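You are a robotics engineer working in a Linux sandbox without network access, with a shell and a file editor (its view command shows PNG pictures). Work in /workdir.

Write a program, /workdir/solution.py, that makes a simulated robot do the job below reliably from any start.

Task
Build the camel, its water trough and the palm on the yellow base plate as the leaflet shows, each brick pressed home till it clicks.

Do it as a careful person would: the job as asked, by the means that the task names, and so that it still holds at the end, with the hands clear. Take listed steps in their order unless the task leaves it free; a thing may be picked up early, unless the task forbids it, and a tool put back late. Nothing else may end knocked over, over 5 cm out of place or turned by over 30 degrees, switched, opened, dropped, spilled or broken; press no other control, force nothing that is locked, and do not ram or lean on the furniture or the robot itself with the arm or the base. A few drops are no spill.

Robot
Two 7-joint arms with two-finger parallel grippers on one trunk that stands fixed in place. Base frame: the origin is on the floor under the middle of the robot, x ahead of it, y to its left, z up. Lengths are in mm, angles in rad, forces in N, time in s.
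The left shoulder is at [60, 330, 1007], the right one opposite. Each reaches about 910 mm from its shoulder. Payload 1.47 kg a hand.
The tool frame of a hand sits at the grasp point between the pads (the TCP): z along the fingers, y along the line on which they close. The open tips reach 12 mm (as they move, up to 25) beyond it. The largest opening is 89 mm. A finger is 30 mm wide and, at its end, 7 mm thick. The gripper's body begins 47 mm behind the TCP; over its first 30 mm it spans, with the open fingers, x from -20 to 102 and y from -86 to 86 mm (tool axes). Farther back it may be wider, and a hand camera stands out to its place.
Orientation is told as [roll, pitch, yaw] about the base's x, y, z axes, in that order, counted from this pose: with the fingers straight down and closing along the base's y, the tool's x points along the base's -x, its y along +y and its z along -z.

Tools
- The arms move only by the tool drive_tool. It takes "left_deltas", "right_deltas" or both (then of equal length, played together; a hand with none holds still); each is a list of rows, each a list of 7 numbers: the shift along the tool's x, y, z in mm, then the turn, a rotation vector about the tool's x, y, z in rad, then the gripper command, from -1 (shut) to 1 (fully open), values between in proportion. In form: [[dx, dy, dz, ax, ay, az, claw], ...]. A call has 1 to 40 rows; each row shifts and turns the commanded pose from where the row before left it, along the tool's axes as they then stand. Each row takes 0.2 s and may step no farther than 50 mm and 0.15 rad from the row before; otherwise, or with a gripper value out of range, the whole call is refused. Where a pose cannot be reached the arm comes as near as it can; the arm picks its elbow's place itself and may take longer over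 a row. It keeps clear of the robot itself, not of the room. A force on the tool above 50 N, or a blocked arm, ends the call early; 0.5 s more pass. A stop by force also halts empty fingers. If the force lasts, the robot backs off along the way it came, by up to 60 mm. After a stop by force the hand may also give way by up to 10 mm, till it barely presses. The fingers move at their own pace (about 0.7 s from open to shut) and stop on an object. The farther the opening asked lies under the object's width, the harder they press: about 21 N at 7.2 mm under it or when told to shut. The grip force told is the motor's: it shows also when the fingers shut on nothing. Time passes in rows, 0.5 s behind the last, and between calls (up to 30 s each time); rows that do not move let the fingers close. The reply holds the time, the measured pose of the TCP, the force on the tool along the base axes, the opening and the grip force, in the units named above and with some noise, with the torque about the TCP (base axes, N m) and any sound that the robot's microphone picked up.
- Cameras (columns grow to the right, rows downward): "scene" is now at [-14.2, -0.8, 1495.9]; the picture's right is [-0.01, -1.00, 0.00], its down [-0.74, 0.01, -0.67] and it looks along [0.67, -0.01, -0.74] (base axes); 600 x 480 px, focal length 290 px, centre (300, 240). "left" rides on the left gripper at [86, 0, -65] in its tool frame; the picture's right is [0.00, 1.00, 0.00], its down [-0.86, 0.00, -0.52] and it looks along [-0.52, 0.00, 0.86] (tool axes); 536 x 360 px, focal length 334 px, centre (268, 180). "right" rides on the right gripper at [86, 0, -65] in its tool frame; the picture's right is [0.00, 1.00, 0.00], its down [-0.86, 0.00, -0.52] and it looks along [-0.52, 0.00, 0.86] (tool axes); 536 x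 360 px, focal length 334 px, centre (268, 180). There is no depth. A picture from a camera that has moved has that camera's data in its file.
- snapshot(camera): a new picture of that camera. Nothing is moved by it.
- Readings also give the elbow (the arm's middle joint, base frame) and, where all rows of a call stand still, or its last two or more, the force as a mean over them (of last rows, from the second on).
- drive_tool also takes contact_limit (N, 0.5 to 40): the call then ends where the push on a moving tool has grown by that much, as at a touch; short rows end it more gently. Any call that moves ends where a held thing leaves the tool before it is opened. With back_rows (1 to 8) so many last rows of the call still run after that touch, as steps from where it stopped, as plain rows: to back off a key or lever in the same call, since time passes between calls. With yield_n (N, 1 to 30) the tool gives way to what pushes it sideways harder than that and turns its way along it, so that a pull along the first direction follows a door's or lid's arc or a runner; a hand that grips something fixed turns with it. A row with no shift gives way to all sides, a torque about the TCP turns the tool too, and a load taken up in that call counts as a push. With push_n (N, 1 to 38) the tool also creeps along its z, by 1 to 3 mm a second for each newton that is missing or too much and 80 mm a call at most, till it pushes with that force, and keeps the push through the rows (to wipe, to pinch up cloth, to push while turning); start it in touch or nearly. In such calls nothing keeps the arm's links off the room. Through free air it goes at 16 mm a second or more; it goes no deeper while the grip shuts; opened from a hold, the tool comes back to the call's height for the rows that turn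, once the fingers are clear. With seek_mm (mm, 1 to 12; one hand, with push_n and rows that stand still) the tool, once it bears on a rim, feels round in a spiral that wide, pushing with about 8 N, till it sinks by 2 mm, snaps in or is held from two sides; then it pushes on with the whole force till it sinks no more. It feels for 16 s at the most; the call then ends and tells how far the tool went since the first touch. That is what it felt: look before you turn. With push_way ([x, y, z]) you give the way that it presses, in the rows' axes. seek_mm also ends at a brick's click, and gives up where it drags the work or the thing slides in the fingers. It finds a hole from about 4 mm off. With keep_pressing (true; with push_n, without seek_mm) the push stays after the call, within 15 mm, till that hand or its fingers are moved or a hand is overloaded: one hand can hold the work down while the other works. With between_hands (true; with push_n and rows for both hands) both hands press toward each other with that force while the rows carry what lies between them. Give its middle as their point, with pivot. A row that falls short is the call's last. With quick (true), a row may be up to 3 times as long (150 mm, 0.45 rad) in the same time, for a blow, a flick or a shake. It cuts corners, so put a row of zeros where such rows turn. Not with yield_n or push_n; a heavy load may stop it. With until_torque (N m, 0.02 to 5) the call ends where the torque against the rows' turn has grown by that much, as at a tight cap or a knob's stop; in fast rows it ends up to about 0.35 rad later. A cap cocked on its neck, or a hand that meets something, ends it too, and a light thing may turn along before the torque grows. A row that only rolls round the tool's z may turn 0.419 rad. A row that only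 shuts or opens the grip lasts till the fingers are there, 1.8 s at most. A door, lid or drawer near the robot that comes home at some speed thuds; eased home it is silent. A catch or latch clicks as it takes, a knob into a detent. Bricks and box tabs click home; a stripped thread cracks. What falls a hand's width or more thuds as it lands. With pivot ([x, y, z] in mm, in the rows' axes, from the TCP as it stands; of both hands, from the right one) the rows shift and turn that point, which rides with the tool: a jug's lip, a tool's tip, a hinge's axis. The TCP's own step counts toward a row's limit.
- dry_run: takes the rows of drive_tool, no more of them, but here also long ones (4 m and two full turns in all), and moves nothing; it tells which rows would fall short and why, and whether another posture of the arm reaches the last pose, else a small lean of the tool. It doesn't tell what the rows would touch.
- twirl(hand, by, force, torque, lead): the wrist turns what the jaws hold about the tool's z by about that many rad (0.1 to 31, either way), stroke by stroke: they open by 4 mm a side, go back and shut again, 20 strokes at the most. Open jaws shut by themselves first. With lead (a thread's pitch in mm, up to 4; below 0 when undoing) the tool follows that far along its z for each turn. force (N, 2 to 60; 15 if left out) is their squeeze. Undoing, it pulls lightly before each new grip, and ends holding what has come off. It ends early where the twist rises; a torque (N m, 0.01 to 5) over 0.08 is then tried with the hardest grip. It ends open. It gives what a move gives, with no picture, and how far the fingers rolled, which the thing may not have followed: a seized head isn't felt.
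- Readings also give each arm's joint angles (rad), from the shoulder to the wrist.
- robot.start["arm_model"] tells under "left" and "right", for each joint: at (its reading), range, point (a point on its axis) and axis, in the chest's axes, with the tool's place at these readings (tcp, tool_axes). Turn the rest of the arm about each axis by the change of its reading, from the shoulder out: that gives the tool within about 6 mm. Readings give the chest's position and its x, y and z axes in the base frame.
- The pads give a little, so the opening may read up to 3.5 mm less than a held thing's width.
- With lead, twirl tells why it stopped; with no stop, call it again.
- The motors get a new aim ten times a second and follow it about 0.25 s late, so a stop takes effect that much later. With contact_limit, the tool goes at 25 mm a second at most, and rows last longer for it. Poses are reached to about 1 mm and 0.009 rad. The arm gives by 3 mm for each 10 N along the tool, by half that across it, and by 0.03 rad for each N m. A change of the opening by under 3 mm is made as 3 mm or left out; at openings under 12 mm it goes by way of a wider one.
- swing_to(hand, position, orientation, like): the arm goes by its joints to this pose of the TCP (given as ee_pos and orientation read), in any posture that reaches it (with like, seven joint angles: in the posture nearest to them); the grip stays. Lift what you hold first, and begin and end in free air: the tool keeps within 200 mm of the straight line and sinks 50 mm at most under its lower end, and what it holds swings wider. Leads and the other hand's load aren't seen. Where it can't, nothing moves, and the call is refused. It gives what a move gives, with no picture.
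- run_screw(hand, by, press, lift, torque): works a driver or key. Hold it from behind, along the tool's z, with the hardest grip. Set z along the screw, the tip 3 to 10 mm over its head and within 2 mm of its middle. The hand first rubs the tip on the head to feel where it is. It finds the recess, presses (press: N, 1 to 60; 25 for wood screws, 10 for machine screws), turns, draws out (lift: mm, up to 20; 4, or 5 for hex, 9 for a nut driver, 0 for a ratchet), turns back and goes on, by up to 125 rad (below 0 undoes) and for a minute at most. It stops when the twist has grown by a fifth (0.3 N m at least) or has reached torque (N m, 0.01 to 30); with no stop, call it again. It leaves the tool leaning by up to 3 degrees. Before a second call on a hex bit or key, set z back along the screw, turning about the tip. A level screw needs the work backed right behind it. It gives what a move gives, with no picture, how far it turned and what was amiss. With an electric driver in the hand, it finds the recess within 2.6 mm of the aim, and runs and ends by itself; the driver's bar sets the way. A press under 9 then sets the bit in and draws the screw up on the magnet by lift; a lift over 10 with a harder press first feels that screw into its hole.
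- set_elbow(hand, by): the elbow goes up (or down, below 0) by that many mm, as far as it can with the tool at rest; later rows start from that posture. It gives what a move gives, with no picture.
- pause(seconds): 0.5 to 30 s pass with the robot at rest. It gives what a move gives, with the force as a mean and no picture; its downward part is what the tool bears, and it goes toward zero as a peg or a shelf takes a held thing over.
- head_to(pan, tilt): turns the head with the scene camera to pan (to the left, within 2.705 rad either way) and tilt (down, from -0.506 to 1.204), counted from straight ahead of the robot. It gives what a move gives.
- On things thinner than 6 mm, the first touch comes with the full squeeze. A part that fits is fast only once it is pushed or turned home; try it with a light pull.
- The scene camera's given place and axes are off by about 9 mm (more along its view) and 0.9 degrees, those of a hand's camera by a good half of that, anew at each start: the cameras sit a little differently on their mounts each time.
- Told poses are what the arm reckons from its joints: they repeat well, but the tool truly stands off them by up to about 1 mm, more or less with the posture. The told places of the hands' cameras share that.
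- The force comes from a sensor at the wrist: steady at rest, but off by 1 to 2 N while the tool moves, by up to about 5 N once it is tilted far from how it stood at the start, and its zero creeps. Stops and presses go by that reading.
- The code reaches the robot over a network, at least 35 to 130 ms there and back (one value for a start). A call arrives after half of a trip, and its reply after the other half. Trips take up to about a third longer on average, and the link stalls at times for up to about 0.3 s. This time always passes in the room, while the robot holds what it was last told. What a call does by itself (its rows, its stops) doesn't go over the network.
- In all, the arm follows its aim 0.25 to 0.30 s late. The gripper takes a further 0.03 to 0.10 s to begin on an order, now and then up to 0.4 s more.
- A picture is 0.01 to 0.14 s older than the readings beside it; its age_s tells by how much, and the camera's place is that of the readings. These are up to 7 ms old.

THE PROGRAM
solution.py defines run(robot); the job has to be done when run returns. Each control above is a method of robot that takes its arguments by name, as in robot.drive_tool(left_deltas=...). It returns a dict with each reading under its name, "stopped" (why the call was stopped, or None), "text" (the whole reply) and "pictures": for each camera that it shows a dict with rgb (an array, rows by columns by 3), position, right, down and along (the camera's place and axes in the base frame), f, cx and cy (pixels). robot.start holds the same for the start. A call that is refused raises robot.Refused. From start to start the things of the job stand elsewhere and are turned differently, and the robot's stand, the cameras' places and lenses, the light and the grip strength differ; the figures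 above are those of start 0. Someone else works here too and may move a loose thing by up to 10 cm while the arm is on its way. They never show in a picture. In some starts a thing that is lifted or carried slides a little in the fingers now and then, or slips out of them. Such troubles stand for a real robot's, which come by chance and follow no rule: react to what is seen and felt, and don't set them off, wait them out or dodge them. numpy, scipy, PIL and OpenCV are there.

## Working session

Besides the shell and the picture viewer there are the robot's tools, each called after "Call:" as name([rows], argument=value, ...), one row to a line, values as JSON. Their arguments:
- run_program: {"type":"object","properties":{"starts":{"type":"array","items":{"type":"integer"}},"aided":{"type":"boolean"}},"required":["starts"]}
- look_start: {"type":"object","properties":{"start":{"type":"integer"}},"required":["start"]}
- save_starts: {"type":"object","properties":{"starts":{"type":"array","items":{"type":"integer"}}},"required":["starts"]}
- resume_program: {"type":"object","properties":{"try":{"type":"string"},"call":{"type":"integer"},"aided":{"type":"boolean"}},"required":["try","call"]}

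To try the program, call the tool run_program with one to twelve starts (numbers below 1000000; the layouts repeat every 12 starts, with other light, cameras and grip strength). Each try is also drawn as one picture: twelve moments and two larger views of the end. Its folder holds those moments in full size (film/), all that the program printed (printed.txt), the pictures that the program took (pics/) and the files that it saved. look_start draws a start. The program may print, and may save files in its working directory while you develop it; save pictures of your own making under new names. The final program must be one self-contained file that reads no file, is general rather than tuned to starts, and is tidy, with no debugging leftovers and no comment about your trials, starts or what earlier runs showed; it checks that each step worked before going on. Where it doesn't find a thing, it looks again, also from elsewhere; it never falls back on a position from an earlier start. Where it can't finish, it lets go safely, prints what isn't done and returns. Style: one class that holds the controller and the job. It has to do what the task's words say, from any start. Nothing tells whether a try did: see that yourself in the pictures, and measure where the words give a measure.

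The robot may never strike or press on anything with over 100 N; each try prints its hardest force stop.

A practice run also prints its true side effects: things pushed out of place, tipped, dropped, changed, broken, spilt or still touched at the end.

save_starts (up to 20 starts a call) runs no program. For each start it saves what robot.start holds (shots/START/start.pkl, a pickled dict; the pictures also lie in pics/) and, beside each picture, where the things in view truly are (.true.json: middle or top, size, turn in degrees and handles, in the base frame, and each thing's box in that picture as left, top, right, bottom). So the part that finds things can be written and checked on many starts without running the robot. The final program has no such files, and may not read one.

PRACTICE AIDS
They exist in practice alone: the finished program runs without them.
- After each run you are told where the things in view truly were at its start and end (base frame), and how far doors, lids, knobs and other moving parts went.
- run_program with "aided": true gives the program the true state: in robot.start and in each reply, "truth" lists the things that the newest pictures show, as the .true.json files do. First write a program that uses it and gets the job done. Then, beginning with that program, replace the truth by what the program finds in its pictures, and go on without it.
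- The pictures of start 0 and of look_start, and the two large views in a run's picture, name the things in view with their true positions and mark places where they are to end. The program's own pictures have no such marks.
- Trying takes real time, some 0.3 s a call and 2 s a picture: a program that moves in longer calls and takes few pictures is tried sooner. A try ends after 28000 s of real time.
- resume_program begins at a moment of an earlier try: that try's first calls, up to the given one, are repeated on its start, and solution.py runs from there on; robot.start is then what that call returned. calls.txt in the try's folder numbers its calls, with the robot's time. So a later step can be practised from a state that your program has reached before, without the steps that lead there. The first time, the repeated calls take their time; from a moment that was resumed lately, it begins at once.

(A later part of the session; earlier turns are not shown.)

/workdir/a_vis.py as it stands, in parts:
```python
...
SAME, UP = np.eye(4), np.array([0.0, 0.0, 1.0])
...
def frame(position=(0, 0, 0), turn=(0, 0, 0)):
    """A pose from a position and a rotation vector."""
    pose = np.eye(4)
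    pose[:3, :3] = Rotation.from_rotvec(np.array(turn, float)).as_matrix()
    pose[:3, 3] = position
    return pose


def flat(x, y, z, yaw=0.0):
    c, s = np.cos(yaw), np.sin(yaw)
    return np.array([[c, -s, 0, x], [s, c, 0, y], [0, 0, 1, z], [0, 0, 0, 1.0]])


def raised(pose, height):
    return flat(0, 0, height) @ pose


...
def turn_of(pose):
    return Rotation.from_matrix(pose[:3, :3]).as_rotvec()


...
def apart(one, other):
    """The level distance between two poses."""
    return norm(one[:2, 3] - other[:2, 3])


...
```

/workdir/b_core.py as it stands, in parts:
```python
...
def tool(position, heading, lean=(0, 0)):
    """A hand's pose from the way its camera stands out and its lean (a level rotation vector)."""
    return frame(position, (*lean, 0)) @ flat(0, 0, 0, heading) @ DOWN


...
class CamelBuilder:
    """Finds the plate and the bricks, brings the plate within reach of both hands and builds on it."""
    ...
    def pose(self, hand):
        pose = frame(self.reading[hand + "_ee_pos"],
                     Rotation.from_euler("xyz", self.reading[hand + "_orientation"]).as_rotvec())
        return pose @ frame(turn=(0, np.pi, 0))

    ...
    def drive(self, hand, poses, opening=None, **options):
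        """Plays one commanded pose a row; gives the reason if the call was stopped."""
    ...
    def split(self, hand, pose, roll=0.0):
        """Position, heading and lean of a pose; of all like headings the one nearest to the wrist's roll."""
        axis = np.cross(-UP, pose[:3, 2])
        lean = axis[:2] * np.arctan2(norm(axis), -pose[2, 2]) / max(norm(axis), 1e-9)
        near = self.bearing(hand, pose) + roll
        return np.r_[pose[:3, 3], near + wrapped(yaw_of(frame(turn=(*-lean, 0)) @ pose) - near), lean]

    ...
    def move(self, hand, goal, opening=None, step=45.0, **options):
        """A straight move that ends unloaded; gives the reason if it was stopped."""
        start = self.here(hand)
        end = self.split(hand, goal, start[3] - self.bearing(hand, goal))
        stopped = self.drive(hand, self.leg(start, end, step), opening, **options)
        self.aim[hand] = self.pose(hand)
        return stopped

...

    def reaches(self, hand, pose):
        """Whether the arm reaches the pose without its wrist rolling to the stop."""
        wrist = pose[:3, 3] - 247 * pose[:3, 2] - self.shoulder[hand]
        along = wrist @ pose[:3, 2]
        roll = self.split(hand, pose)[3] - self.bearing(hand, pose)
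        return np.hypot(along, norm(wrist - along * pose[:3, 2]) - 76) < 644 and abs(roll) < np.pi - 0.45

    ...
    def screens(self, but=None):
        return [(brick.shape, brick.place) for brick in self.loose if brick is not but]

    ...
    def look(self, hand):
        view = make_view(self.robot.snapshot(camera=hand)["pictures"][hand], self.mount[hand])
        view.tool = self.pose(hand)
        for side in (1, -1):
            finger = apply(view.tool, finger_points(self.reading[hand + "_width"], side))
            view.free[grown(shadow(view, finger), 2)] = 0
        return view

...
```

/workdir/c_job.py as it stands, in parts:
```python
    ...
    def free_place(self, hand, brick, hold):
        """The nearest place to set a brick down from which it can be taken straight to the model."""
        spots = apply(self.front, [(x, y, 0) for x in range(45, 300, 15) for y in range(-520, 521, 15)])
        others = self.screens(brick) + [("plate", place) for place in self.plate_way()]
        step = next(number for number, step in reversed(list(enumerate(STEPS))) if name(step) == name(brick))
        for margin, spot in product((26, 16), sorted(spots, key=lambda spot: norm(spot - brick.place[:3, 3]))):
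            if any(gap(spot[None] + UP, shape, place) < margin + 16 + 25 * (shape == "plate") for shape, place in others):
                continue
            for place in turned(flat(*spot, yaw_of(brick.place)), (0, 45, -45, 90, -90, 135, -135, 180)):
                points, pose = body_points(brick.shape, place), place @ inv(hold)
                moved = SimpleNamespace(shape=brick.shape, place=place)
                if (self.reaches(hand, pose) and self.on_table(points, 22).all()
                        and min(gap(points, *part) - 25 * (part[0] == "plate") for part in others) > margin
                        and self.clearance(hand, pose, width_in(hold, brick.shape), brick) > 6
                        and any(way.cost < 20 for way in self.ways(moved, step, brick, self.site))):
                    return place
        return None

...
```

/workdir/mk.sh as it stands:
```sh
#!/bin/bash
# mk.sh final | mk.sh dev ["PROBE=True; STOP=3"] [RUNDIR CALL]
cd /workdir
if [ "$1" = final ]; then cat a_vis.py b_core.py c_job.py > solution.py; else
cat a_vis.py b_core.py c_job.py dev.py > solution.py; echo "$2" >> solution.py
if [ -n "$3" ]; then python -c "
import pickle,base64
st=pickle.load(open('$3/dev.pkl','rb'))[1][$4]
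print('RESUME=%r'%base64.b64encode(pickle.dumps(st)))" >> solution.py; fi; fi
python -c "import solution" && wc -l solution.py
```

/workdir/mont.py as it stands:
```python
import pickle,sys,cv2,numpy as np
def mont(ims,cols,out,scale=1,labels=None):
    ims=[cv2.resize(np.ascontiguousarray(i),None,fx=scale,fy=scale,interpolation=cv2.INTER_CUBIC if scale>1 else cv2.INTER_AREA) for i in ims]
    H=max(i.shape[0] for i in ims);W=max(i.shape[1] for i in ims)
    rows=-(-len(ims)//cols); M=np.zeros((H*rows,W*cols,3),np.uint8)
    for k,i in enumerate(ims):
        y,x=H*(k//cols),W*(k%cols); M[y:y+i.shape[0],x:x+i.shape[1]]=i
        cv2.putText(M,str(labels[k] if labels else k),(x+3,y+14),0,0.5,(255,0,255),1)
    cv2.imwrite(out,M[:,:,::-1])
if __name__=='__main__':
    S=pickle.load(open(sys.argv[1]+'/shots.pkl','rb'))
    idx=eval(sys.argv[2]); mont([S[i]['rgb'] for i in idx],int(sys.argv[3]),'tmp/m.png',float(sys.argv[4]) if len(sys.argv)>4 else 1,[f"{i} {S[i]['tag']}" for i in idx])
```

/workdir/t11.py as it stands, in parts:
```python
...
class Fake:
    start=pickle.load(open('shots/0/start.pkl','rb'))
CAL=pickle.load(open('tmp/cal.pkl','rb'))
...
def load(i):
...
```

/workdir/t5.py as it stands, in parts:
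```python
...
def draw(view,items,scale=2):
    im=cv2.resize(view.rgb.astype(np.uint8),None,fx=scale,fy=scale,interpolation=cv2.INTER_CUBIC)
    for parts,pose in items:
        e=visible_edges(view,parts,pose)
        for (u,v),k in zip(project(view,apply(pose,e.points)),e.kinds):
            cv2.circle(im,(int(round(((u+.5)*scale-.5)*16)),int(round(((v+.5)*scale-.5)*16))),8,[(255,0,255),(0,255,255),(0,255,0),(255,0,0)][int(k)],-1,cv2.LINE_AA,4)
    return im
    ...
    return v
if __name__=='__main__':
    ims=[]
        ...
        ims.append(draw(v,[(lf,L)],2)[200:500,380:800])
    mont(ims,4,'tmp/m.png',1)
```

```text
1 l [brown 2x2 brick [647.2 146.9  73.3] lean [-0.  0.  0.] ->[707.  320.   73.3]] PLATE right [80.  0.] [597.   14.9 -90. ] r 0 r 0 r 0 r 0 l 0 l 0 l 0 l 0 r 0 r 0 l 0 r [orange 2x2 brick [ 803.9 -288.7   79.1] lean [  0. -10. -90.] ->[ 767.  -295.    79.1]] r 0 r 0 l 0 l 0 l 0 r [brown 2x2 brick [ 782.4 -198.7   30. ] lean [ -0. -10.   0.] ->[ 767. -220.   30.]] r 0 r 0 l 0 r 0 10.2
2 r [blue 2x2 brick [569.8 -95.8  53.9] lean [-0.  0.  0.] ->[ 647.  -400.    53.9]] PLATE right [40.  0.] [597.   14.9 -90. ] r 0 l 0 r 0 r 0 r 0 l [orange 2x8 brick [773.9 226.   92.4] lean [-0.  0.  0.] ->[782.  275.  137.4]] l 0 l 0 l 0 r 0 r 0 l 0 l 0 r 0 r 0 r 0 l 0 l 0 l 0 r [green 2x4 brick [ 839.  -203.    83.3] lean [  0. -20. -90.] ->[ 767.  -220.    83.3]] r 0 r 0 12.5
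3 PLATE right [-0.  0.] [597.   -0.1 -90. ] r 0 r 0 r 0 r 0 r 0 l 0 l 0 SURVEY SURVEY SURVEY SURVEY SURVEY SURVEY SURVEY SURVEY SURVEY SURVEY SURVEY SURVEY SURVEY SURVEY SURVEY SURVEY SURVEY SURVEY SURVEY SURVEY SURVEY SURVEY SURVEY SURVEY SURVEY SURVEY SURVEY SURVEY the red 2x2 brick can't be put in place 6.2
4 r [brown 2x2 brick [584.6 -99.7  62.6] lean [-0.  0.  0.] ->[ 587.  -235.    62.6]] PLATE right [0. 0.] [597.   -0.1 -90. ] r 0 r 0 r 0 r 0 l 0 l 0 l 0 l 0 r [orange 2x2 sloped brick [ 835.   -86.7 -115.9] lean [ 8. 30.  0.] ->[ 737.  -100.  -115.9]] r 0 r 0 l 0 r [orange 2x2 brick [ 791.9 -266.4   63.2] lean [ -0. -10.   0.] ->[ 767.  -265.    63.2]] r 0 r 0 r 0 r 0 l 0 l [brown 2x2 brick [785.3 255.4  29.5] lean [ -0. -10.   0.] ->[767.  260.   29.5]] l 0 l 0 r 0 l 0 11.9
5 PLATE right [0. 0.] [597.   29.9 -90. ] l 0 r 0 r 0 r 0 r 0 l 0 l 0 l 0 r 0 r 0 l 0 l 0 r 0 r 0 r 0 l 0 l [brown 2x2 brick [784.  221.   70.4] lean [  0. -10. -90.] ->[767.  215.   70.4]] l 0 r [green 2x4 brick [ 779.2 -345.8   99.3] lean [ -0. -10. 180.] ->[ 767.  -340.    99.3]] r 0 l [green 2x4 brick [790.8 322.5  61. ] lean [ -0. -10.   0.] ->[767. 320.  61.]] l 0 r 0 5.2
6 PLATE right [0. 0.] [597.   14.9 -90. ] l 0 l 0 r 0 r 0 r 0 l 0 l 0 l 0 r 0 r 0 l 0 l 0 r 0 r 0 r 0 l 0 r [brown 2x2 brick [ 766.9 -191.3    9.5] lean [ -0. -10.   0.] ->[ 752.  -190.     9.5]] r 0 r 0 l [green 2x4 brick [818.3 296.   70.6] lean [  0. -20. -90.] ->[767.  290.   70.6]] l 0 r 0 5.9
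7 r [blue 2x2 brick [600.5 -91.6  80.6] lean [-0.  0.  0.] ->[ 722.  -205.    80.6]] PLATE left [-40.   0.] [597.   14.9 -90. ] r 0 l 0 r 0 r 0 r 0 l 0 l 0 l 0 r 0 r 0 l 0 l 0 r 0 r 0 r 0 l 0 l 0 r [green 2x4 brick [ 833.8 -370.7   59.1] lean [  0. -20. -90.] ->[ 767.  -370.    59.1]] r 0 l [green 2x4 brick [806.9 428.2  95.6] lean [  0. -10. -90.] ->[767.  425.   95.6]] l 0 r 0 10.3
8 l [brown 2x2 brick [609.6  94.3   6.4] lean [-0.  0.  0.] ->[707.  320.    6.4]] PLATE right [-0.  0.] [597.   29.9 -90. ] l 0 l 0 r 0 r 0 r 0 l 0 l 0 l 0 r [orange 2x2 sloped brick [ 831.7 -191.3  -90.9] lean [ -0. -20.  90.] ->[ 767.  -205.  -135.9]] r 0 r 0 l 0 l [orange 2x2 brick [783.  135.9 -71.1] lean [ -0.  10. -90.] ->[752.  140.  -71.1]] l 0 r 0 r 0 r 0 l 0 l 0 r [green 2x4 brick [ 782.3 -300.9   54.7] lean [ -0. -10.   0.] ->[ 767.  -295.    54.7]] r 0 l [green 2x4 brick [782.5 439.5  83.3] lean [  0. -10. -90.] ->[767.  440.   83.3]] l 0 r 0 10.0
9 r [blue 2x2 brick [569.8 -98.7  84. ] lean [-0.  0.  0.] ->[ 557. -325.   84.]] PLATE right [0. 0.] [597.   -0.1 -90. ] r 0 r 0 r 0 r 0 r 0 l 0 l 0 l 0 r [orange 2x2 sloped brick [ 806.4 -111.6 -107.9] lean [ -0. -30. 180.] ->[ 737.  -115.  -107.9]] r 0 r 0 l 0 l 0 r 0 r 0 l 0 l 0 r [brown 2x2 brick [ 773.5 -200.3    2.4] lean [ -0. -10.   0.] ->[ 752.  -205.    47.4]] r 0 l 0 r [green 2x4 brick [ 793.6 -280.4   73.4] lean [  0. -10. -90.] ->[ 767.  -280.    73.4]] r 0 r 0 11.8
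10 PLATE right [-0.  0.] [597.   14.9 -90. ] r 0 l 0 r 0 r 0 r 0 l 0 l 0 l 0 r [orange 2x2 sloped brick [ 746.7 -113.7  -88.8] lean [ -0. -10. 180.] ->[ 737.  -115.   -88.8]] r 0 r 0 l [orange 2x2 brick [781.3 360.5  16.1] lean [ -0. -10.   0.] ->[767.  365.   16.1]] l 0 l [orange 2x2 brick [749.8 126.7  57.2] lean [ -0. -10.   0.] ->[737.  125.   57.2]] l 0 r 0 r 0 r 0 l 0 l [brown 2x2 brick [830.4 303.2  61.9] lean [  0. -20. -90.] ->[767.  365.  106.9]] l 0 l 0 r [green 2x4 brick [ 783.  -226.5   76. ] lean [ -0. -10.   0.] ->[ 767. -220.   76.]] r 0 r 0 6.9
11 r [blue 2x2 brick [ 562.1 -101.5   25.3] lean [-0.  0.  0.] ->[ 617.  -250.    25.3]] l [brown 2x2 brick [578.2 101.8  -3. ] lean [-0.  0.  0.] ->[557. 230.  -3.]] PLATE left [0. 0.] [597.   14.9 -90. ] l 0 r 0 r 0 l 0 l 0 l 0 l 0 l 0 r [orange 2x2 sloped brick [ 773.  -138.6  -95.2] lean [ -0. -20. 180.] ->[ 752.  -145.   -95.2]] r 0 r 0 r 0 r [orange 2x2 brick [ 819.6 -277.2   29.2] lean [ -0. -20.  -0.] ->[ 767.  -265.    29.2]] r 0 r 0 r 0 r 0 l 0 l [brown 2x2 brick [789.4 241.   71.6] lean [  0. -10. -90.] ->[767.  245.   71.6]] l 0 r 0 l [green 2x4 brick [825.7 416.7  53.9] lean [ -0. -20.  -0.] ->[767.  410.   53.9]] l 0 r 0 10.9
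real	1m52.304s
user	1m48.460s
sys	0m2.627s
```

```bash
cd /workdir && python - <<'EOF'
s=open('b_core.py').read()
s=s.replace("def reaches(self, hand, pose):","def reaches(self, hand, pose, spare=0):").replace("< 644 and","< 644 - spare and")
open('b_core.py','w').write(s)
s=open('c_job.py').read()
s=s.replace('''        others = self.screens(brick) + [("plate", place)''','''        spots = [spot for spot in spots if self.reaches(hand, tool(spot + 30 * UP, 0), 25)]
        others = self.screens(brick) + [("plate", place)''')
open('c_job.py','w').write(s)
EOF
./mk.sh dev "PROBE=True; STOP=6"
```

```text
1441 solution.py
```

Call:
run_program(starts=[0,5])

```text
start 0: the program ran to its end; ended at 294 s after 179 calls; force stops 0; side effects: none; picture: runs/009_start0/film.png
truly, at the start (base frame, mm): yellow base plate middle [703.0, -20.0, 745.0], turned -113.0 degrees; brown two-by-two brick middle [598.0, -106.0, 752.0], turned 91.0 degrees; brown two-by-two brick middle [632.0, -339.0, 752.0], turned -82.0 degrees; blue two-by-two brick middle [586.0, -197.0, 752.0], turned -76.0 degrees; orange two-by-two brick middle [758.0, 145.0, 752.0], turned -107.0 degrees; orange two-by-two brick middle [660.0, -197.0, 752.0], turned 97.0 degrees; orange two-by-eight brick middle [648.0, 274.0, 752.0], turned -97.0 degrees; orange two-by-two sloped brick middle [800.0, -174.0, 752.0], turned -70.0 degrees; red two-by-two brick middle [579.0, 357.0, 752.0], turned 107.0 degrees; orange two-by-two sloped brick middle [557.0, 294.0, 752.0], turned 94.0 degrees; orange two-by-two brick middle [690.0, -311.0, 752.0], turned -87.0 degrees; white two-by-two brick middle [637.0, -399.0, 752.0], turned -102.0 degrees; orange two-by-two brick middle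 [681.0, 467.0, 752.0], turned -113.0 degrees; orange two-by-three sloped brick middle [645.0, -463.0, 752.0], turned -108.0 degrees; brown two-by-two brick middle [724.0, 312.0, 752.0], turned 78.0 degrees; brown two-by-two brick middle [546.0, -322.0, 752.0], turned -83.0 degrees
truly, at the end (base frame, mm): yellow base plate middle [597.0, 16.0, 745.0], turned -90.0 degrees; brown two-by-two brick middle [597.0, 0.0, 758.0], turned 90.0 degrees; brown two-by-two brick middle [632.0, -339.0, 752.0], turned -82.0 degrees; blue two-by-two brick middle [586.0, -197.0, 752.0], turned -76.0 degrees; orange two-by-two brick middle [758.0, 145.0, 752.0], turned -107.0 degrees; orange two-by-two brick middle [660.0, -197.0, 752.0], turned 97.0 degrees; orange two-by-eight brick middle [648.0, 274.0, 752.0], turned -97.0 degrees; orange two-by-two sloped brick middle [800.0, -174.0, 752.0], turned -70.0 degrees; red two-by-two brick middle [579.0, 357.0, 752.0], turned 107.0 degrees; orange two-by-two sloped brick middle [557.0, 294.0, 752.0], turned 94.0 degrees; orange two-by-two brick middle [690.0, -311.0, 752.0], turned -87.0 degrees; white two-by-two brick middle [637.0, -399.0, 752.0], turned -102.0 degrees; orange two-by-two brick middle [681.0, 467.0, 752.0], turned -113.0 degrees; orange two-by-three sloped brick middle [645.0, -463.0, 752.0], turned -108.0 degrees; brown two-by-two brick middle [724.0, 312.0, 752.0], turned 78.0 degrees; brown two-by-two brick middle [546.0, -322.0, 752.0], turned -83.0 degrees
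Stopped because the brown 2x2 brick doesn't click home. Not built: brown 2x2 brick, brown 2x2 brick, blue 2x2 brick, orange 2x2 brick, orange 2x2 brick, orange 2x8 brick, orange 2x2 sloped brick, red 2x2 brick, orange 2x2 sloped brick, white 2x2 brick, orange 2x2 brick, orange 2x2 brick, orange 2x3 sloped brick, brown 2x2 brick, brown 2x2 brick, brown 2x2 brick, brown 2x2 brick, green 2x4 brick, green 2x4 brick, green 2x2 brick.
built 0 calls 179 clock 293.9 cpu 48

start 5: the program ran to its end; ended at 341 s after 197 calls; force stops 0; side effects: none; picture: runs/009_start5/film.png
truly, at the start (base frame, mm): yellow base plate middle [684.0, 22.0, 745.0], turned -55.0 degrees; brown two-by-two brick middle [717.0, -146.0, 752.0], turned 80.0 degrees; brown two-by-two brick middle [641.0, -211.0, 752.0], turned -69.0 degrees; blue two-by-two brick middle [577.0, -125.0, 752.0], turned -93.0 degrees; orange two-by-two brick middle [719.0, 259.0, 752.0], turned -79.0 degrees; orange two-by-two brick middle [742.0, -272.0, 752.0], turned 97.0 degrees; orange two-by-eight brick middle [653.0, 233.0, 752.0], turned -96.0 degrees; orange two-by-two sloped brick middle [697.0, -216.0, 752.0], turned -83.0 degrees; red two-by-two brick middle [601.0, 340.0, 752.0], turned 83.0 degrees; orange two-by-two sloped brick middle [596.0, 271.0, 752.0], turned 77.0 degrees; orange two-by-two brick middle [651.0, -279.0, 752.0], turned -101.0 degrees; white two-by-two brick middle [702.0, -436.0, 752.0], turned -107.0 degrees; orange two-by-two brick middle [647.0, 444.0, 752.0], turned -101.0 degrees; orange two-by-three sloped brick middle [584.0, -399.0, 752.0], turned -69.0 degrees; brown two-by-two brick middle [783.0, 222.0, 752.0], turned 71.0 degrees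; brown two-by-two brick middle [641.0, -334.0, 752.0], turned -71.0 degrees
truly, at the end (base frame, mm): yellow base plate middle [597.0, 30.0, 745.0], turned -90.0 degrees; brown two-by-two brick middle [720.0, -150.0, 752.0], turned 81.0 degrees; brown two-by-two brick middle [641.0, -211.0, 752.0], turned -69.0 degrees; blue two-by-two brick middle [577.0, -125.0, 752.0], turned -93.0 degrees; orange two-by-two brick middle [719.0, 259.0, 752.0], turned -79.0 degrees; orange two-by-two brick middle [742.0, -272.0, 752.0], turned 97.0 degrees; orange two-by-eight brick middle [653.0, 233.0, 752.0], turned -96.0 degrees; orange two-by-two sloped brick middle [697.0, -216.0, 752.0], turned -83.0 degrees; red two-by-two brick middle [601.0, 340.0, 752.0], turned 83.0 degrees; orange two-by-two sloped brick middle [596.0, 271.0, 752.0], turned 77.0 degrees; orange two-by-two brick middle [651.0, -279.0, 752.0], turned -101.0 degrees; white two-by-two brick middle [702.0, -436.0, 752.0], turned -107.0 degrees; orange two-by-two brick middle [647.0, 444.0, 752.0], turned -101.0 degrees; orange two-by-three sloped brick middle [584.0, -399.0, 752.0], turned -69.0 degrees; brown two-by-two brick middle [783.0, 222.0, 752.0], turned 71.0 degrees; brown two-by-two brick middle [641.0, -334.0, 752.0], turned -71.0 degrees
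Stopped because the brown 2x2 brick can't be put in place. Not built: brown 2x2 brick, brown 2x2 brick, blue 2x2 brick, orange 2x2 brick, orange 2x2 brick, orange 2x8 brick, orange 2x2 sloped brick, red 2x2 brick, orange 2x2 sloped brick, white 2x2 brick, orange 2x2 brick, orange 2x2 brick, orange 2x3 sloped brick, brown 2x2 brick, brown 2x2 brick, brown 2x2 brick, brown 2x2 brick, green 2x4 brick, green 2x4 brick, green 2x2 brick.
built 0 calls 197 clock 341.2 cpu 61
```

```bash
cd /workdir; cut -c1-230 runs/009_start0/log.txt | sed 's/orange/o/g; s/brown/b/g' | head -150
```

```text
   4   16.6 > calibrate right
   6   21.0  LOOK right [705.9 -125.4 961.4 -179.89 14.78 -89.7]
   6   21.0  > spot_model <view> (0, -12, 12)
   6   21.0  < spot_model True
   8   25.5  LOOK right [655.6 -47.7 837.3 -180.0 0.0 -109.58]
  10   29.2  LOOK right [655.6 -47.0 837.8 179.89 0.11 -19.51]
  12   32.9  LOOK right [655.8 -46.5 837.2 180.0 0.0 70.22]
  14   36.6  LOOK right [655.7 -47.9 837.9 179.6 0.11 160.4]
  14   36.6 < calibrate [namespace(rgb=array([[[223., 224., 227.],
        [219., 219., 224.],
        [226., 228., 229.],
 
  14   36.6 > feel_table right [namespace(rgb=array([[[223., 224., 227.],
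        [219., 219., 224.],
        [226., 228., 229.],
 
  16   48.7  . r 22 [678.9, -80.3, 775.4] F [-0.3, 0.0, 1.1] M [0.02, -0.02, 0.0] w 8.0 g 0.1  stopped in row 15 (right hand): the force on the tool changed by as much as was asked; the 
  19   58.6 LOOK right [603.5 103.4 1008.4 -179.89 15.18 179.6]
  19   58.6 table 3 new ['<o 2x8 [649.0 272.81 739.96 0.0 0.0 82.67]>', '<b 2x2 [725.25 311.61 739.96 0.0 0.0 77.88]>', '<o 2x2 [759.41 143.19 739.96 0.0 0.0 72.76]>'] gone [] 1.9s
  19   58.6 > survey right
  21   69.0  LOOK right [678.1 -201.1 1010.7 -179.83 -0.11 -89.93]
  21   69.0  table 7 new ['<o 2x2 sloped [800.59 -175.93 739.96 0.0 0.0 -69.46]>', '<blue 2x2 [586.14 -199.34 739.96 0.0 0.0 14.8]>', '<b 2x2 [598.1 -107.68 739.96 0.0 0.0 1.41]>', '<o 2x2 [659.74 -198.69 739.96 0.0 
  23   71.7  LOOK right [677.4 -350.8 1011.2 -179.77 0.4 -90.22]
  23   71.7  table 12 new ['<b 2x2 [546.35 -323.25 739.96 0.0 0.0 7.01]>', '<green 2x4 [777.25 -314.12 739.96 0.0 0.0 85.9]>', '<b 2x2 [632.27 -340.42 739.96 0.0 0.0 7.84]>', '<o 2x2 [689.8 -312.8 739.96 0.0 0.0 2.82]
  25   74.8  LOOK right [679.2 -500.1 1010.8 179.71 -0.11 -89.82]
  25   74.8  table 14 new ['<o 2x3 sloped [644.8 -464.37 739.96 0.0 0.0 -107.29]>', '<white 2x2 [636.85 -401.36 739.96 0.0 0.0 77.93]>'] gone [] 0.9s
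  25   74.8 > calibrate left
  28   83.8  LOOK left [703.5 97.0 962.1 -179.83 15.01 89.93]
  28   83.8  > spot_model <view> (0, -12, 12)
  28   83.8  < spot_model True
  30   87.8  LOOK left [660.5 5.4 830.7 179.6 0.11 106.72]
  32   91.6  LOOK left [660.0 7.3 831.2 -179.77 0.0 16.88]
  34   95.2  LOOK left [659.3 5.8 831.0 179.83 -0.29 -73.49]
  36   98.9  LOOK left [660.3 7.0 830.1 -180.0 -0.11 -163.21]
  36   98.9 < calibrate [namespace(rgb=array([[[ 64.,  61.,  62.],
        [ 69.,  66.,  67.],
        [ 69.,  66.,  67.],
 
  36   98.9 > survey left
  38  106.6  LOOK left [678.6 198.5 1013.1 179.89 -0.11 89.87]
  38  106.6  table 15 new ['<b 2x2 [581.58 188.57 739.96 0.0 0.0 26.54]>'] gone [] 0.2s
  40  108.6  LOOK left [678.4 347.7 1012.1 -179.71 -0.11 89.93]
  40  108.6  table 17 new ['<red 2x2 [578.39 356.01 739.96 0.0 0.0 18.0]>', '<o 2x2 sloped [556.62 292.86 739.96 0.0 0.0 94.74]>'] gone [] 1.4s
  42  112.0  LOOK left [678.6 498.1 1010.9 179.89 0.29 89.87]
  42  112.0  table 20 new ['<green 2x4 [760.52 400.09 739.96 0.0 0.0 67.44]>', '<b 2x2 [575.8 438.54 739.96 0.0 0.0 7.17]>', '<o 2x2 [680.74 466.86 739.96 0.0 0.0 67.48]>'] gone [] 1.1s
  42  112.0 == ADVANCE step 1 b 2x2 brick cpu 19
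  42  112.0 > choose_site
  42  112.0 < choose_site [598.31 14.9 739.96 0.0 0.0 -90.0]
  42  112.0 > shift <b 2x2 [598.1 -107.68 739.96 0.0 0.0 1.41]>
  42  112.0  > pick right <b 2x2 [598.1 -107.68 739.96 0.0 0.0 1.41]> [0.0 0.0 28.9 180.0 0.0 0.0] [0.0 -0.0 28.9 -180.0 0.0 0.0]
  45  123.7   LOOK right [600.2 -107.4 814.7 -179.71 0.17 1.18]
  50  130.6  < pick True
  50  130.6  > put_down right
  52  132.8   LOOK right [722.8 -222.0 814.8 179.83 -0.23 0.61]
  52  132.8   hold True [ 0.28  0.76 29.75] change [0.06 0.75 0.2 -0.02 -0.19 0.11] q 0.64
  54  138.2   . r 7 [723.7, -219.7, 769.6] F [-0.3, 0.0, 1.2] M [-0.02, -0.04, 0.01] w 31.5 g 20.8  stopped in row 7 (right hand): the force on the tool changed by as much as was asked; the  
  54  138.2   > let_go right
  56  141.4   < let_go <b 2x2 [724.08 -220.31 739.85 0.27 0.02 1.01]>
  56  141.4 < shift True
  56  141.4 == ADVANCE step 1 b 2x2 brick cpu 22
  56  141.4 > choose_site
  56  141.4 < choose_site [598.31 14.9 739.96 0.0 0.0 -90.0]
  56  141.4 > bring_plate
  58  146.2  LOOK right [703.0 -19.9 806.0 179.77 0.0 -112.91]
  58  146.2  model True [703.76 -20.59 740.03 -0.04 -0.03 -113.05] q 0.80
  65  159.6  LOOK right [598.8 15.1 806.8 -179.89 0.0 -89.99]
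  65  159.6  model True [599.45 14.79 739.8 -0.09 -0.05 -90.03] q 0.79
  65  159.6 == ADVANCE step 1 b 2x2 brick cpu 25
  65  159.6 > pick right <b 2x2 [724.08 -220.31 739.96 0.0 0.0 1.01]> [0.0 0.0 33.0 180.0 0.0 -90.0] [0.0 -0.0 33.0 180.0 0.0 -90.0]
  67  162.6  LOOK right [725.2 -220.9 816.7 -180.0 0.11 -88.9]
  72  170.4 < pick True
  72  170.4 > line_up right way(right <b 2x2 [724.96 -219.96 739.96 0.0 0.0 1.03]> grip[0.0 0.0 33.0 180.0 0.0 -90.0] cost 0)
  74  173.0  LOOK right [599.0 92.7 808.4 179.77 -0.11 -89.99]
  74  173.0  hold True [-0.05 -0.39 33.97] change [-0.77 -0.38 1.14 0.01 0.34 0.02] q 0.61
  74  173.0  model True [599.48 14.81 740.17 -0.03 -0.04 -90.03] q 0.78
  76  174.8  LOOK right [600.0 92.4 798.0 -179.77 0.4 -89.99]
  76  174.8  hold True [ 0.25 -0.38 33.95] change [0.3 -0.01 -0.02 -0.03 -0.01 0.09] q 0.64
  76  174.8  model True [599.47 -1.38 740.09 -0.04 -0.05 -90.01] q 0.79
  78  176.5  LOOK right [598.9 75.9 798.7 179.77 0.29 -89.99]
  78  176.5  hold True [ 0.14 -0.08 33.88] change [-0.1 0.3 -0.08 0.0 -0.01 0.07] q 0.66
  78  176.5  model True [599.18 -17.32 740.45 -0.04 -0.02 -90.0] q 0.79
  80  178.2  LOOK right [599.5 59.7 798.7 179.89 0.29 -89.99]
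  80  178.2  hold True [ 0.14  0.06 33.82] change [0.04 0.14 -0.05 -0.0 -0.07 0.04] q 0.63
  80  178.2  model True [599.11 -17.38 740.4 -0.04 -0.03 -90.02] q 0.77
  80  178.2 < line_up True
  80  178.2 > press right [599.21 62.63 780.58 179.98 0.23 -89.8]
  81  179.6  . r 1 REL[-0.21 0.22 -11.72 0.42 -0.06 -0.33] F [-0.2, 0.1, 0.4] M [-0.04, -0.04, 0.02] w 31.5 g 21.0   
  82  180.4  . r 1 REL[0.0 0.52 -7.42 0.31 -0.06 -0.27] F [-0.1, -0.1, 0.4] M [0.01, -0.02, 0.02] w 31.5 g 21.0   
  83  181.3  . r 1 REL[-0.19 -0.59 -5.62 0.42 -0.06 -0.33] F [-0.1, -0.2, 0.3] M [0.02, -0.03, 0.01] w 31.5 g 21.0   
  84  182.1  . r 1 REL[0.42 0.62 -3.22 0.42 -0.06 -0.33] F [0.1, -0.2, 1.2] M [-0.01, -0.01, 0.01] w 31.5 g 20.8   
  85  183.0  . r 1 REL[0.02 0.21 -3.22 0.42 -0.29 -0.33] F [-1.0, -1.2, 4.8] M [0.02, 0.07, 0.03] w 31.5 g 20.9   
  86  183.9  . r 1 REL[0.12 0.31 -3.22 0.71 -0.57 -0.33] F [0.2, 0.3, 7.0] M [0.07, 0.01, 0.02] w 31.5 g 21.0   
  87  184.7  . r 1 REL[0.12 0.31 -3.22 0.71 -0.57 -0.33] F [-1.7, -1.1, 11.8] M [0.0, 0.1, 0.03] w 31.5 g 20.7   
  88  185.6  . r 1 REL[0.22 0.51 -3.22 1.05 -0.69 -0.27] F [0.5, 0.0, 13.5] M [0.03, 0.03, 0.02] w 31.5 g 20.9   
  89  186.4  . r 1 REL[0.22 0.51 -3.22 1.05 -0.69 -0.27] F [-0.9, -1.0, 16.6] M [-0.02, 0.09, 0.02] w 31.5 g 20.8   
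  90  187.2  . r 1 REL[0.22 0.61 -3.22 1.28 -0.75 -0.27] F [0.2, -0.1, 18.2] M [-0.03, 0.06, 0.02] w 31.5 g 21.0   
  91  188.1  . r 1 REL[0.22 0.61 -3.12 1.28 -0.69 -0.27] F [-1.0, -1.1, 20.9] M [-0.07, 0.11, 0.01] w 31.5 g 20.8   
  91  188.1 < press on top
  93  189.8 > line_up right way(right <b 2x2 [724.96 -219.96 739.96 0.0 0.0 1.03]> grip[0.0 0.0 33.0 180.0 0.0 -90.0] cost 0)
  95  190.6  LOOK right [600.3 60.0 799.5 -179.71 0.29 -89.47]
  95  190.6  hold True [-0.33 -0.24 33.7 ] change [-0.46 -0.31 -0.12 -0.03 -0.03 0.03] q 0.65
  95  190.6  model True [598.96 -32.8 740.33 -0.04 -0.02 -89.83] q 0.80
  97  192.3  LOOK right [598.4 44.7 798.7 179.77 0.29 -89.87]
  97  192.3  hold True [-0.01 -0.11 33.76] change [0.33 0.11 0.05 -0.03 -0.01 0.04] q 0.66
  97  192.3  model True [598.8 -48.9 740.06 -0.05 -0.03 -89.87] q 0.79
  99  193.9  LOOK right [598.2 28.3 797.8 -179.71 -0.17 -89.42]
  99  193.9  hold True [-0.22 -0.29 33.66] change [-0.19 -0.18 -0.1 -0.0 -0.04 0.01] q 0.61
  99  193.9  model True [598.75 15.25 740.38 -0.04 -0.05 -89.91] q 0.76
 101  196.2  LOOK right [598.6 92.9 798.8 179.89 0.29 -89.53]
 101  196.2  hold True [ 0.23  0.04 33.6 ] change [0.41 0.31 -0.06 -0.01 0.08 0.03] q 0.64
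 101  196.2  model True [598.53 46.85 740.44 -0.05 -0.04 -89.87] q 0.79
 103  198.2  LOOK right [598.4 124.5 798.3 180.0 0.23 -89.7]
 103  198.2  hold True [ 0.31 -0.15 33.52] change [0.03 -0.19 -0.09 -0.01 0.07 0.01] q 0.62
 103  198.2  model True [598.5 79.01 740.36 -0.03 -0.02 -89.88] q 0.80
 103  198.2 < line_up False
 103  198.2 == ADVANCE step 1 b 2x2 brick cpu 32
 103  198.2 > put_down right
 105  201.9  LOOK right [723.2 -221.9 818.1 -179.83 0.34 -88.79]
 105  201.9  hold True [-0.05 -0.14 33.55] change [-0.34 -0.02 0.03 -0.06 -0.02 0.09] q 0.75
 107  207.6  . r 8 [722.9, -221.6, 773.0] F [0.0, -0.3, 0.5] M [0.02, -0.01, 0.02] w 31.5 g 21.1  stopped in row 8 (right hand): the force on the tool changed by as much as was asked; the  
 107  207.6  > let_go right
 109  210.0  < let_go <b 2x2 [723.17 -221.38 739.46 -0.03 -0.06 1.3]>
 109  210.0 == ADVANCE step 1 b 2x2 brick cpu 33
 109  210.0 > choose_site
 109  210.0 < choose_site [598.31 14.9 739.96 0.0 0.0 -90.0]
 109  210.0 > shift <b 2x2 [582.35 188.37 739.96 0.0 0.0 25.35]>
 109  210.0 < shift False
 109  210.0 > bring_plate
 111  213.9  LOOK right [599.5 79.6 807.3 -179.89 -0.11 -89.99]
 111  213.9  model True [598.88 15.01 740.65 -0.05 -0.03 -89.88] q 0.81
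 118  223.1  LOOK right [597.6 14.5 806.6 -179.77 -0.11 -89.93]
 118  223.1  model True [598.52 15.25 740.48 -0.07 -0.05 -89.96] q 0.79
 118  223.1 == ADVANCE step 1 b 2x2 brick cpu 36
 118  223.1 > pick right <b 2x2 [723.17 -221.38 739.96 0.0 0.0 1.3]> [0.0 0.0 33.0 180.0 0.0 -90.0] [0.0 -0.0 33.0 180.0 0.0 -90.0]
 120  226.2  LOOK right [723.3 -222.2 817.2 180.0 0.0 -88.96]
 125  233.0 < pick True
 125  233.0 > line_up right way(right <b 2x2 [723.09 -221.83 739.96 0.0 0.0 1.37]> grip[0.0 0.0 33.0 180.0 0.0 -90.0] cost 0)
 127  235.6  LOOK right [599.4 93.0 808.1 180.0 0.0 -89.82]
 127  235.6  hold True [ 0.47 -0.34 32.73] change [0.63 -0.37 0.3 -0.06 0.19 0.04] q 0.61
 127  235.6  model True [598.33 -1.27 740.27 -0.03 -0.03 -89.94] q 0.76
 129  237.2  LOOK right [597.8 76.9 798.2 -180.0 -0.11 -90.27]
 129  237.2  hold True [ 0.7  -0.25 32.91] change [0.22 0.08 0.18 -0.0 0.01 0.01] q 0.64
 129  237.2  model True [598.04 -17.81 740.06 -0.04 -0.03 -89.95] q 0.80
 131  238.9  LOOK right [598.8 59.6 797.1 180.0 0.52 -89.87]
 131  238.9  hold True [-0.46 -0.09 32.87] change [-1.13 0.16 -0.04 -0.0 -0.06 0.02] q 0.64
 131  238.9  model True [598.11 -32.75 740.31 -0.05 -0.02 -89.95] q 0.79
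 133  240.6  LOOK right [597.2 44.7 797.7 180.0 0.0 -89.93]
 133  240.6  hold True [-0.17 -0.46 32.92] change [0.23 -0.4 0.05 -0.05 0.11 0.0] q 0.63
 133  240.6  model True [598.53 -48.89 740.36 -0.04 -0.02 -89.91] q 0.79
 135  242.3  LOOK right [598.5 27.9 797.1 179.89 0.4 -89.82]
```

```bash
cd /workdir && cat > dbg.py <<'EOF'
import sys,json,pickle,glob,time
exec(open('a_vis.py').read()+open('b_core.py').read()+open('c_job.py').read())
from t5 import pr,draw,mont
np.set_printoptions(precision=2,suppress=True,linewidth=200)
class Fake:
    start=pickle.load(open('shots/0/start.pkl','rb'))
_c={}
def shots(run):
    if run not in _c: _c[run]=pickle.load(open(f'runs/{run}/dev.pkl','rb'))[0]
    return _c[run]
def picture(run,n):
    S=shots(run); k=[s[0] for s in S].index(n); hand=S[k][1]
    j=sum(s[1]==hand for s in S[:k])
    f=[f for f in sorted(glob.glob(f'runs/{run}/pics/*_{hand}.png'),key=lambda f:int(f.split('/')[-1].split('_')[0])) if '/000_' not in f][j]
    p=json.load(open(f[:-3]+'json')); p['rgb']=cv2.imread(f)[:,:,::-1].copy(); return p,S[k]
def at(run,n):
    "controller state and view just after the look with call number n"
    import copy
    p,(n,hand,T,w,st,truth)=picture(run,n); c=CamelBuilder(Fake)
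    for k,v in copy.deepcopy(st).items(): setattr(c,k,v)
    c.reading=dict(c.reading); c.reading[hand+'_width']=w; c.reading[hand+'_ee_pos']=T[:3,3]
    c.reading[hand+'_orientation']=Rotation.from_matrix((T@frame(turn=(0,-np.pi,0)))[:3,:3]).as_euler('xyz')
    c.robot=SimpleNamespace(snapshot=lambda camera:{'pictures':{hand:p}},pause=lambda **k:c.reading); c.active=hand
    v=c.look(hand); v.truth=truth; v.p=p; return c,v
def overlay(c,v,scale=1.5):
    it=[([(b.shape,SAME)],b.place) for b in c.loose if apart(b.place,v.camera)<450]+[(c.built,c.plate)]
    if c.held is not None: it.append(([(c.held.shape,SAME)],v.tool@c.held.hold))
    return draw(v,it,scale)
if __name__=='__main__':
    run=sys.argv[1]; ns=eval(sys.argv[2]); sc=float(sys.argv[4]) if len(sys.argv)>4 else 1.5; ims=[]
    for n in ns:
        c,v=at(run,n); ims.append(overlay(c,v,sc) if len(sys.argv)<6 else cv2.resize(v.rgb.astype(np.uint8),None,fx=sc,fy=sc,interpolation=cv2.INTER_CUBIC))
    mont(ims,int(sys.argv[3]),'tmp/m.png',1,ns)
EOF
python dbg.py 009_start0 "[74,76]" 2 1.5
cat > x1.py <<'EOF'
def run(robot):
    c=CamelBuilder(robot); h='right'; f=open('log.txt','w'); np.set_printoptions(precision=2,suppress=True,linewidth=220)
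    G=tool((600,30,830),-np.pi/2); c.move(h,raised(G,100)); c.move(h,G); c.reading=robot.pause(seconds=1); c.aim[h]=c.pose(h); G=c.aim[h]
    def err(): return np.r_[(c.pose(h)-c.aim[h])[:3,3],np.degrees(turn_of(c.pose(h)@inv(c.aim[h])))]
    def test(tag,seq,pause=0,**kw):
        f.write(tag+'\n')
        for poses in seq:
            c.drive(h,poses,**kw); out=[err()]
            for _ in range(pause): c.reading=robot.pause(seconds=.5); out.append(err()[:3])
            f.write(' '.join(str(o) for o in out)+'\n'); f.flush()
    Z=lambda z,x=0,y=0: flat(x,y,z)@G
    test('A single 2.5',[[Z(z)] for z in (-2.5,-5,-7.5,-10,-7.5,-5,-2.5,0)],2)
    test('B +2 still',[[Z(z)]*3 for z in (-2.5,-5,-7.5,-10,-7.5,-5,-2.5,0)],1)
    test('C 1.2',[[Z(-1.2*k)] for k in (1,2,3,4,5,6,5,4,3,2,1,0)],0)
    test('D slow 6 contact',[[Z(a+(b-a)*k/6) for k in range(1,7)] for a,b in ((0,-6),(-6,-12),(-12,-6),(-6,0),(0,-6),(-6,0))],1,contact_limit=5)
    test('E lateral',[[Z(*v)] for v in ((-1.2,.4,0),(-2.4,.8,0),(-3.6,.8,.4),(-4.8,.8,.8),(-6,.3,.3),(-7.2,0,0))],1)
    test('F big',[[Z(*v)] for v in ((20,0,0),(0,0,0),(20,20,0),(0,0,0),(0,0,30),(0,0,0))],2)
    test('G still',[[Z(0)]]*4,0)
EOF
cat a_vis.py b_core.py c_job.py x1.py > solution.py
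```

```text
(no output)
```

View /workdir/tmp/m.png

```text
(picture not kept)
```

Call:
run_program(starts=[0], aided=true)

```text
start 0: the program ran to its end; ended at 112 s after 101 calls; force stops 0; side effects: none; picture: runs/010_start0/film.png
truly, at the start (base frame, mm): yellow base plate middle [703.0, -20.0, 745.0], turned -113.0 degrees; brown two-by-two brick middle [598.0, -106.0, 752.0], turned 91.0 degrees; brown two-by-two brick middle [632.0, -339.0, 752.0], turned -82.0 degrees; blue two-by-two brick middle [586.0, -197.0, 752.0], turned -76.0 degrees; orange two-by-two brick middle [758.0, 145.0, 752.0], turned -107.0 degrees; orange two-by-two brick middle [660.0, -197.0, 752.0], turned 97.0 degrees; orange two-by-eight brick middle [648.0, 274.0, 752.0], turned -97.0 degrees; orange two-by-two sloped brick middle [800.0, -174.0, 752.0], turned -70.0 degrees; red two-by-two brick middle [579.0, 357.0, 752.0], turned 107.0 degrees; orange two-by-two sloped brick middle [557.0, 294.0, 752.0], turned 94.0 degrees; orange two-by-two brick middle [690.0, -311.0, 752.0], turned -87.0 degrees; white two-by-two brick middle [637.0, -399.0, 752.0], turned -102.0 degrees; orange two-by-two brick middle [681.0, 467.0, 752.0], turned -113.0 degrees; orange two-by-three sloped brick middle [645.0, -463.0, 752.0], turned -108.0 degrees; brown two-by-two brick middle [724.0, 312.0, 752.0], turned 78.0 degrees; brown two-by-two brick middle [546.0, -322.0, 752.0], turned -83.0 degrees
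truly, at the end (base frame, mm): yellow base plate middle [703.0, -20.0, 745.0], turned -113.0 degrees; brown two-by-two brick middle [598.0, -106.0, 752.0], turned 91.0 degrees; brown two-by-two brick middle [632.0, -339.0, 752.0], turned -82.0 degrees; blue two-by-two brick middle [586.0, -197.0, 752.0], turned -76.0 degrees; orange two-by-two brick middle [758.0, 145.0, 752.0], turned -107.0 degrees; orange two-by-two brick middle [660.0, -197.0, 752.0], turned 97.0 degrees; orange two-by-eight brick middle [648.0, 274.0, 752.0], turned -97.0 degrees; orange two-by-two sloped brick middle [800.0, -174.0, 752.0], turned -70.0 degrees; red two-by-two brick middle [579.0, 357.0, 752.0], turned 107.0 degrees; orange two-by-two sloped brick middle [557.0, 294.0, 752.0], turned 94.0 degrees; orange two-by-two brick middle [690.0, -311.0, 752.0], turned -87.0 degrees; orange two-by-two brick middle [681.0, 467.0, 752.0], turned -113.0 degrees; orange two-by-three sloped brick middle [645.0, -463.0, 752.0], turned -108.0 degrees; brown two-by-two brick middle [724.0, 312.0, 752.0], turned 78.0 degrees; brown two-by-two brick middle [546.0, -322.0, 752.0], turned -83.0 degrees; brown two-by-two brick middle [582.0, 189.0, 752.0], turned -64.0 degrees
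```

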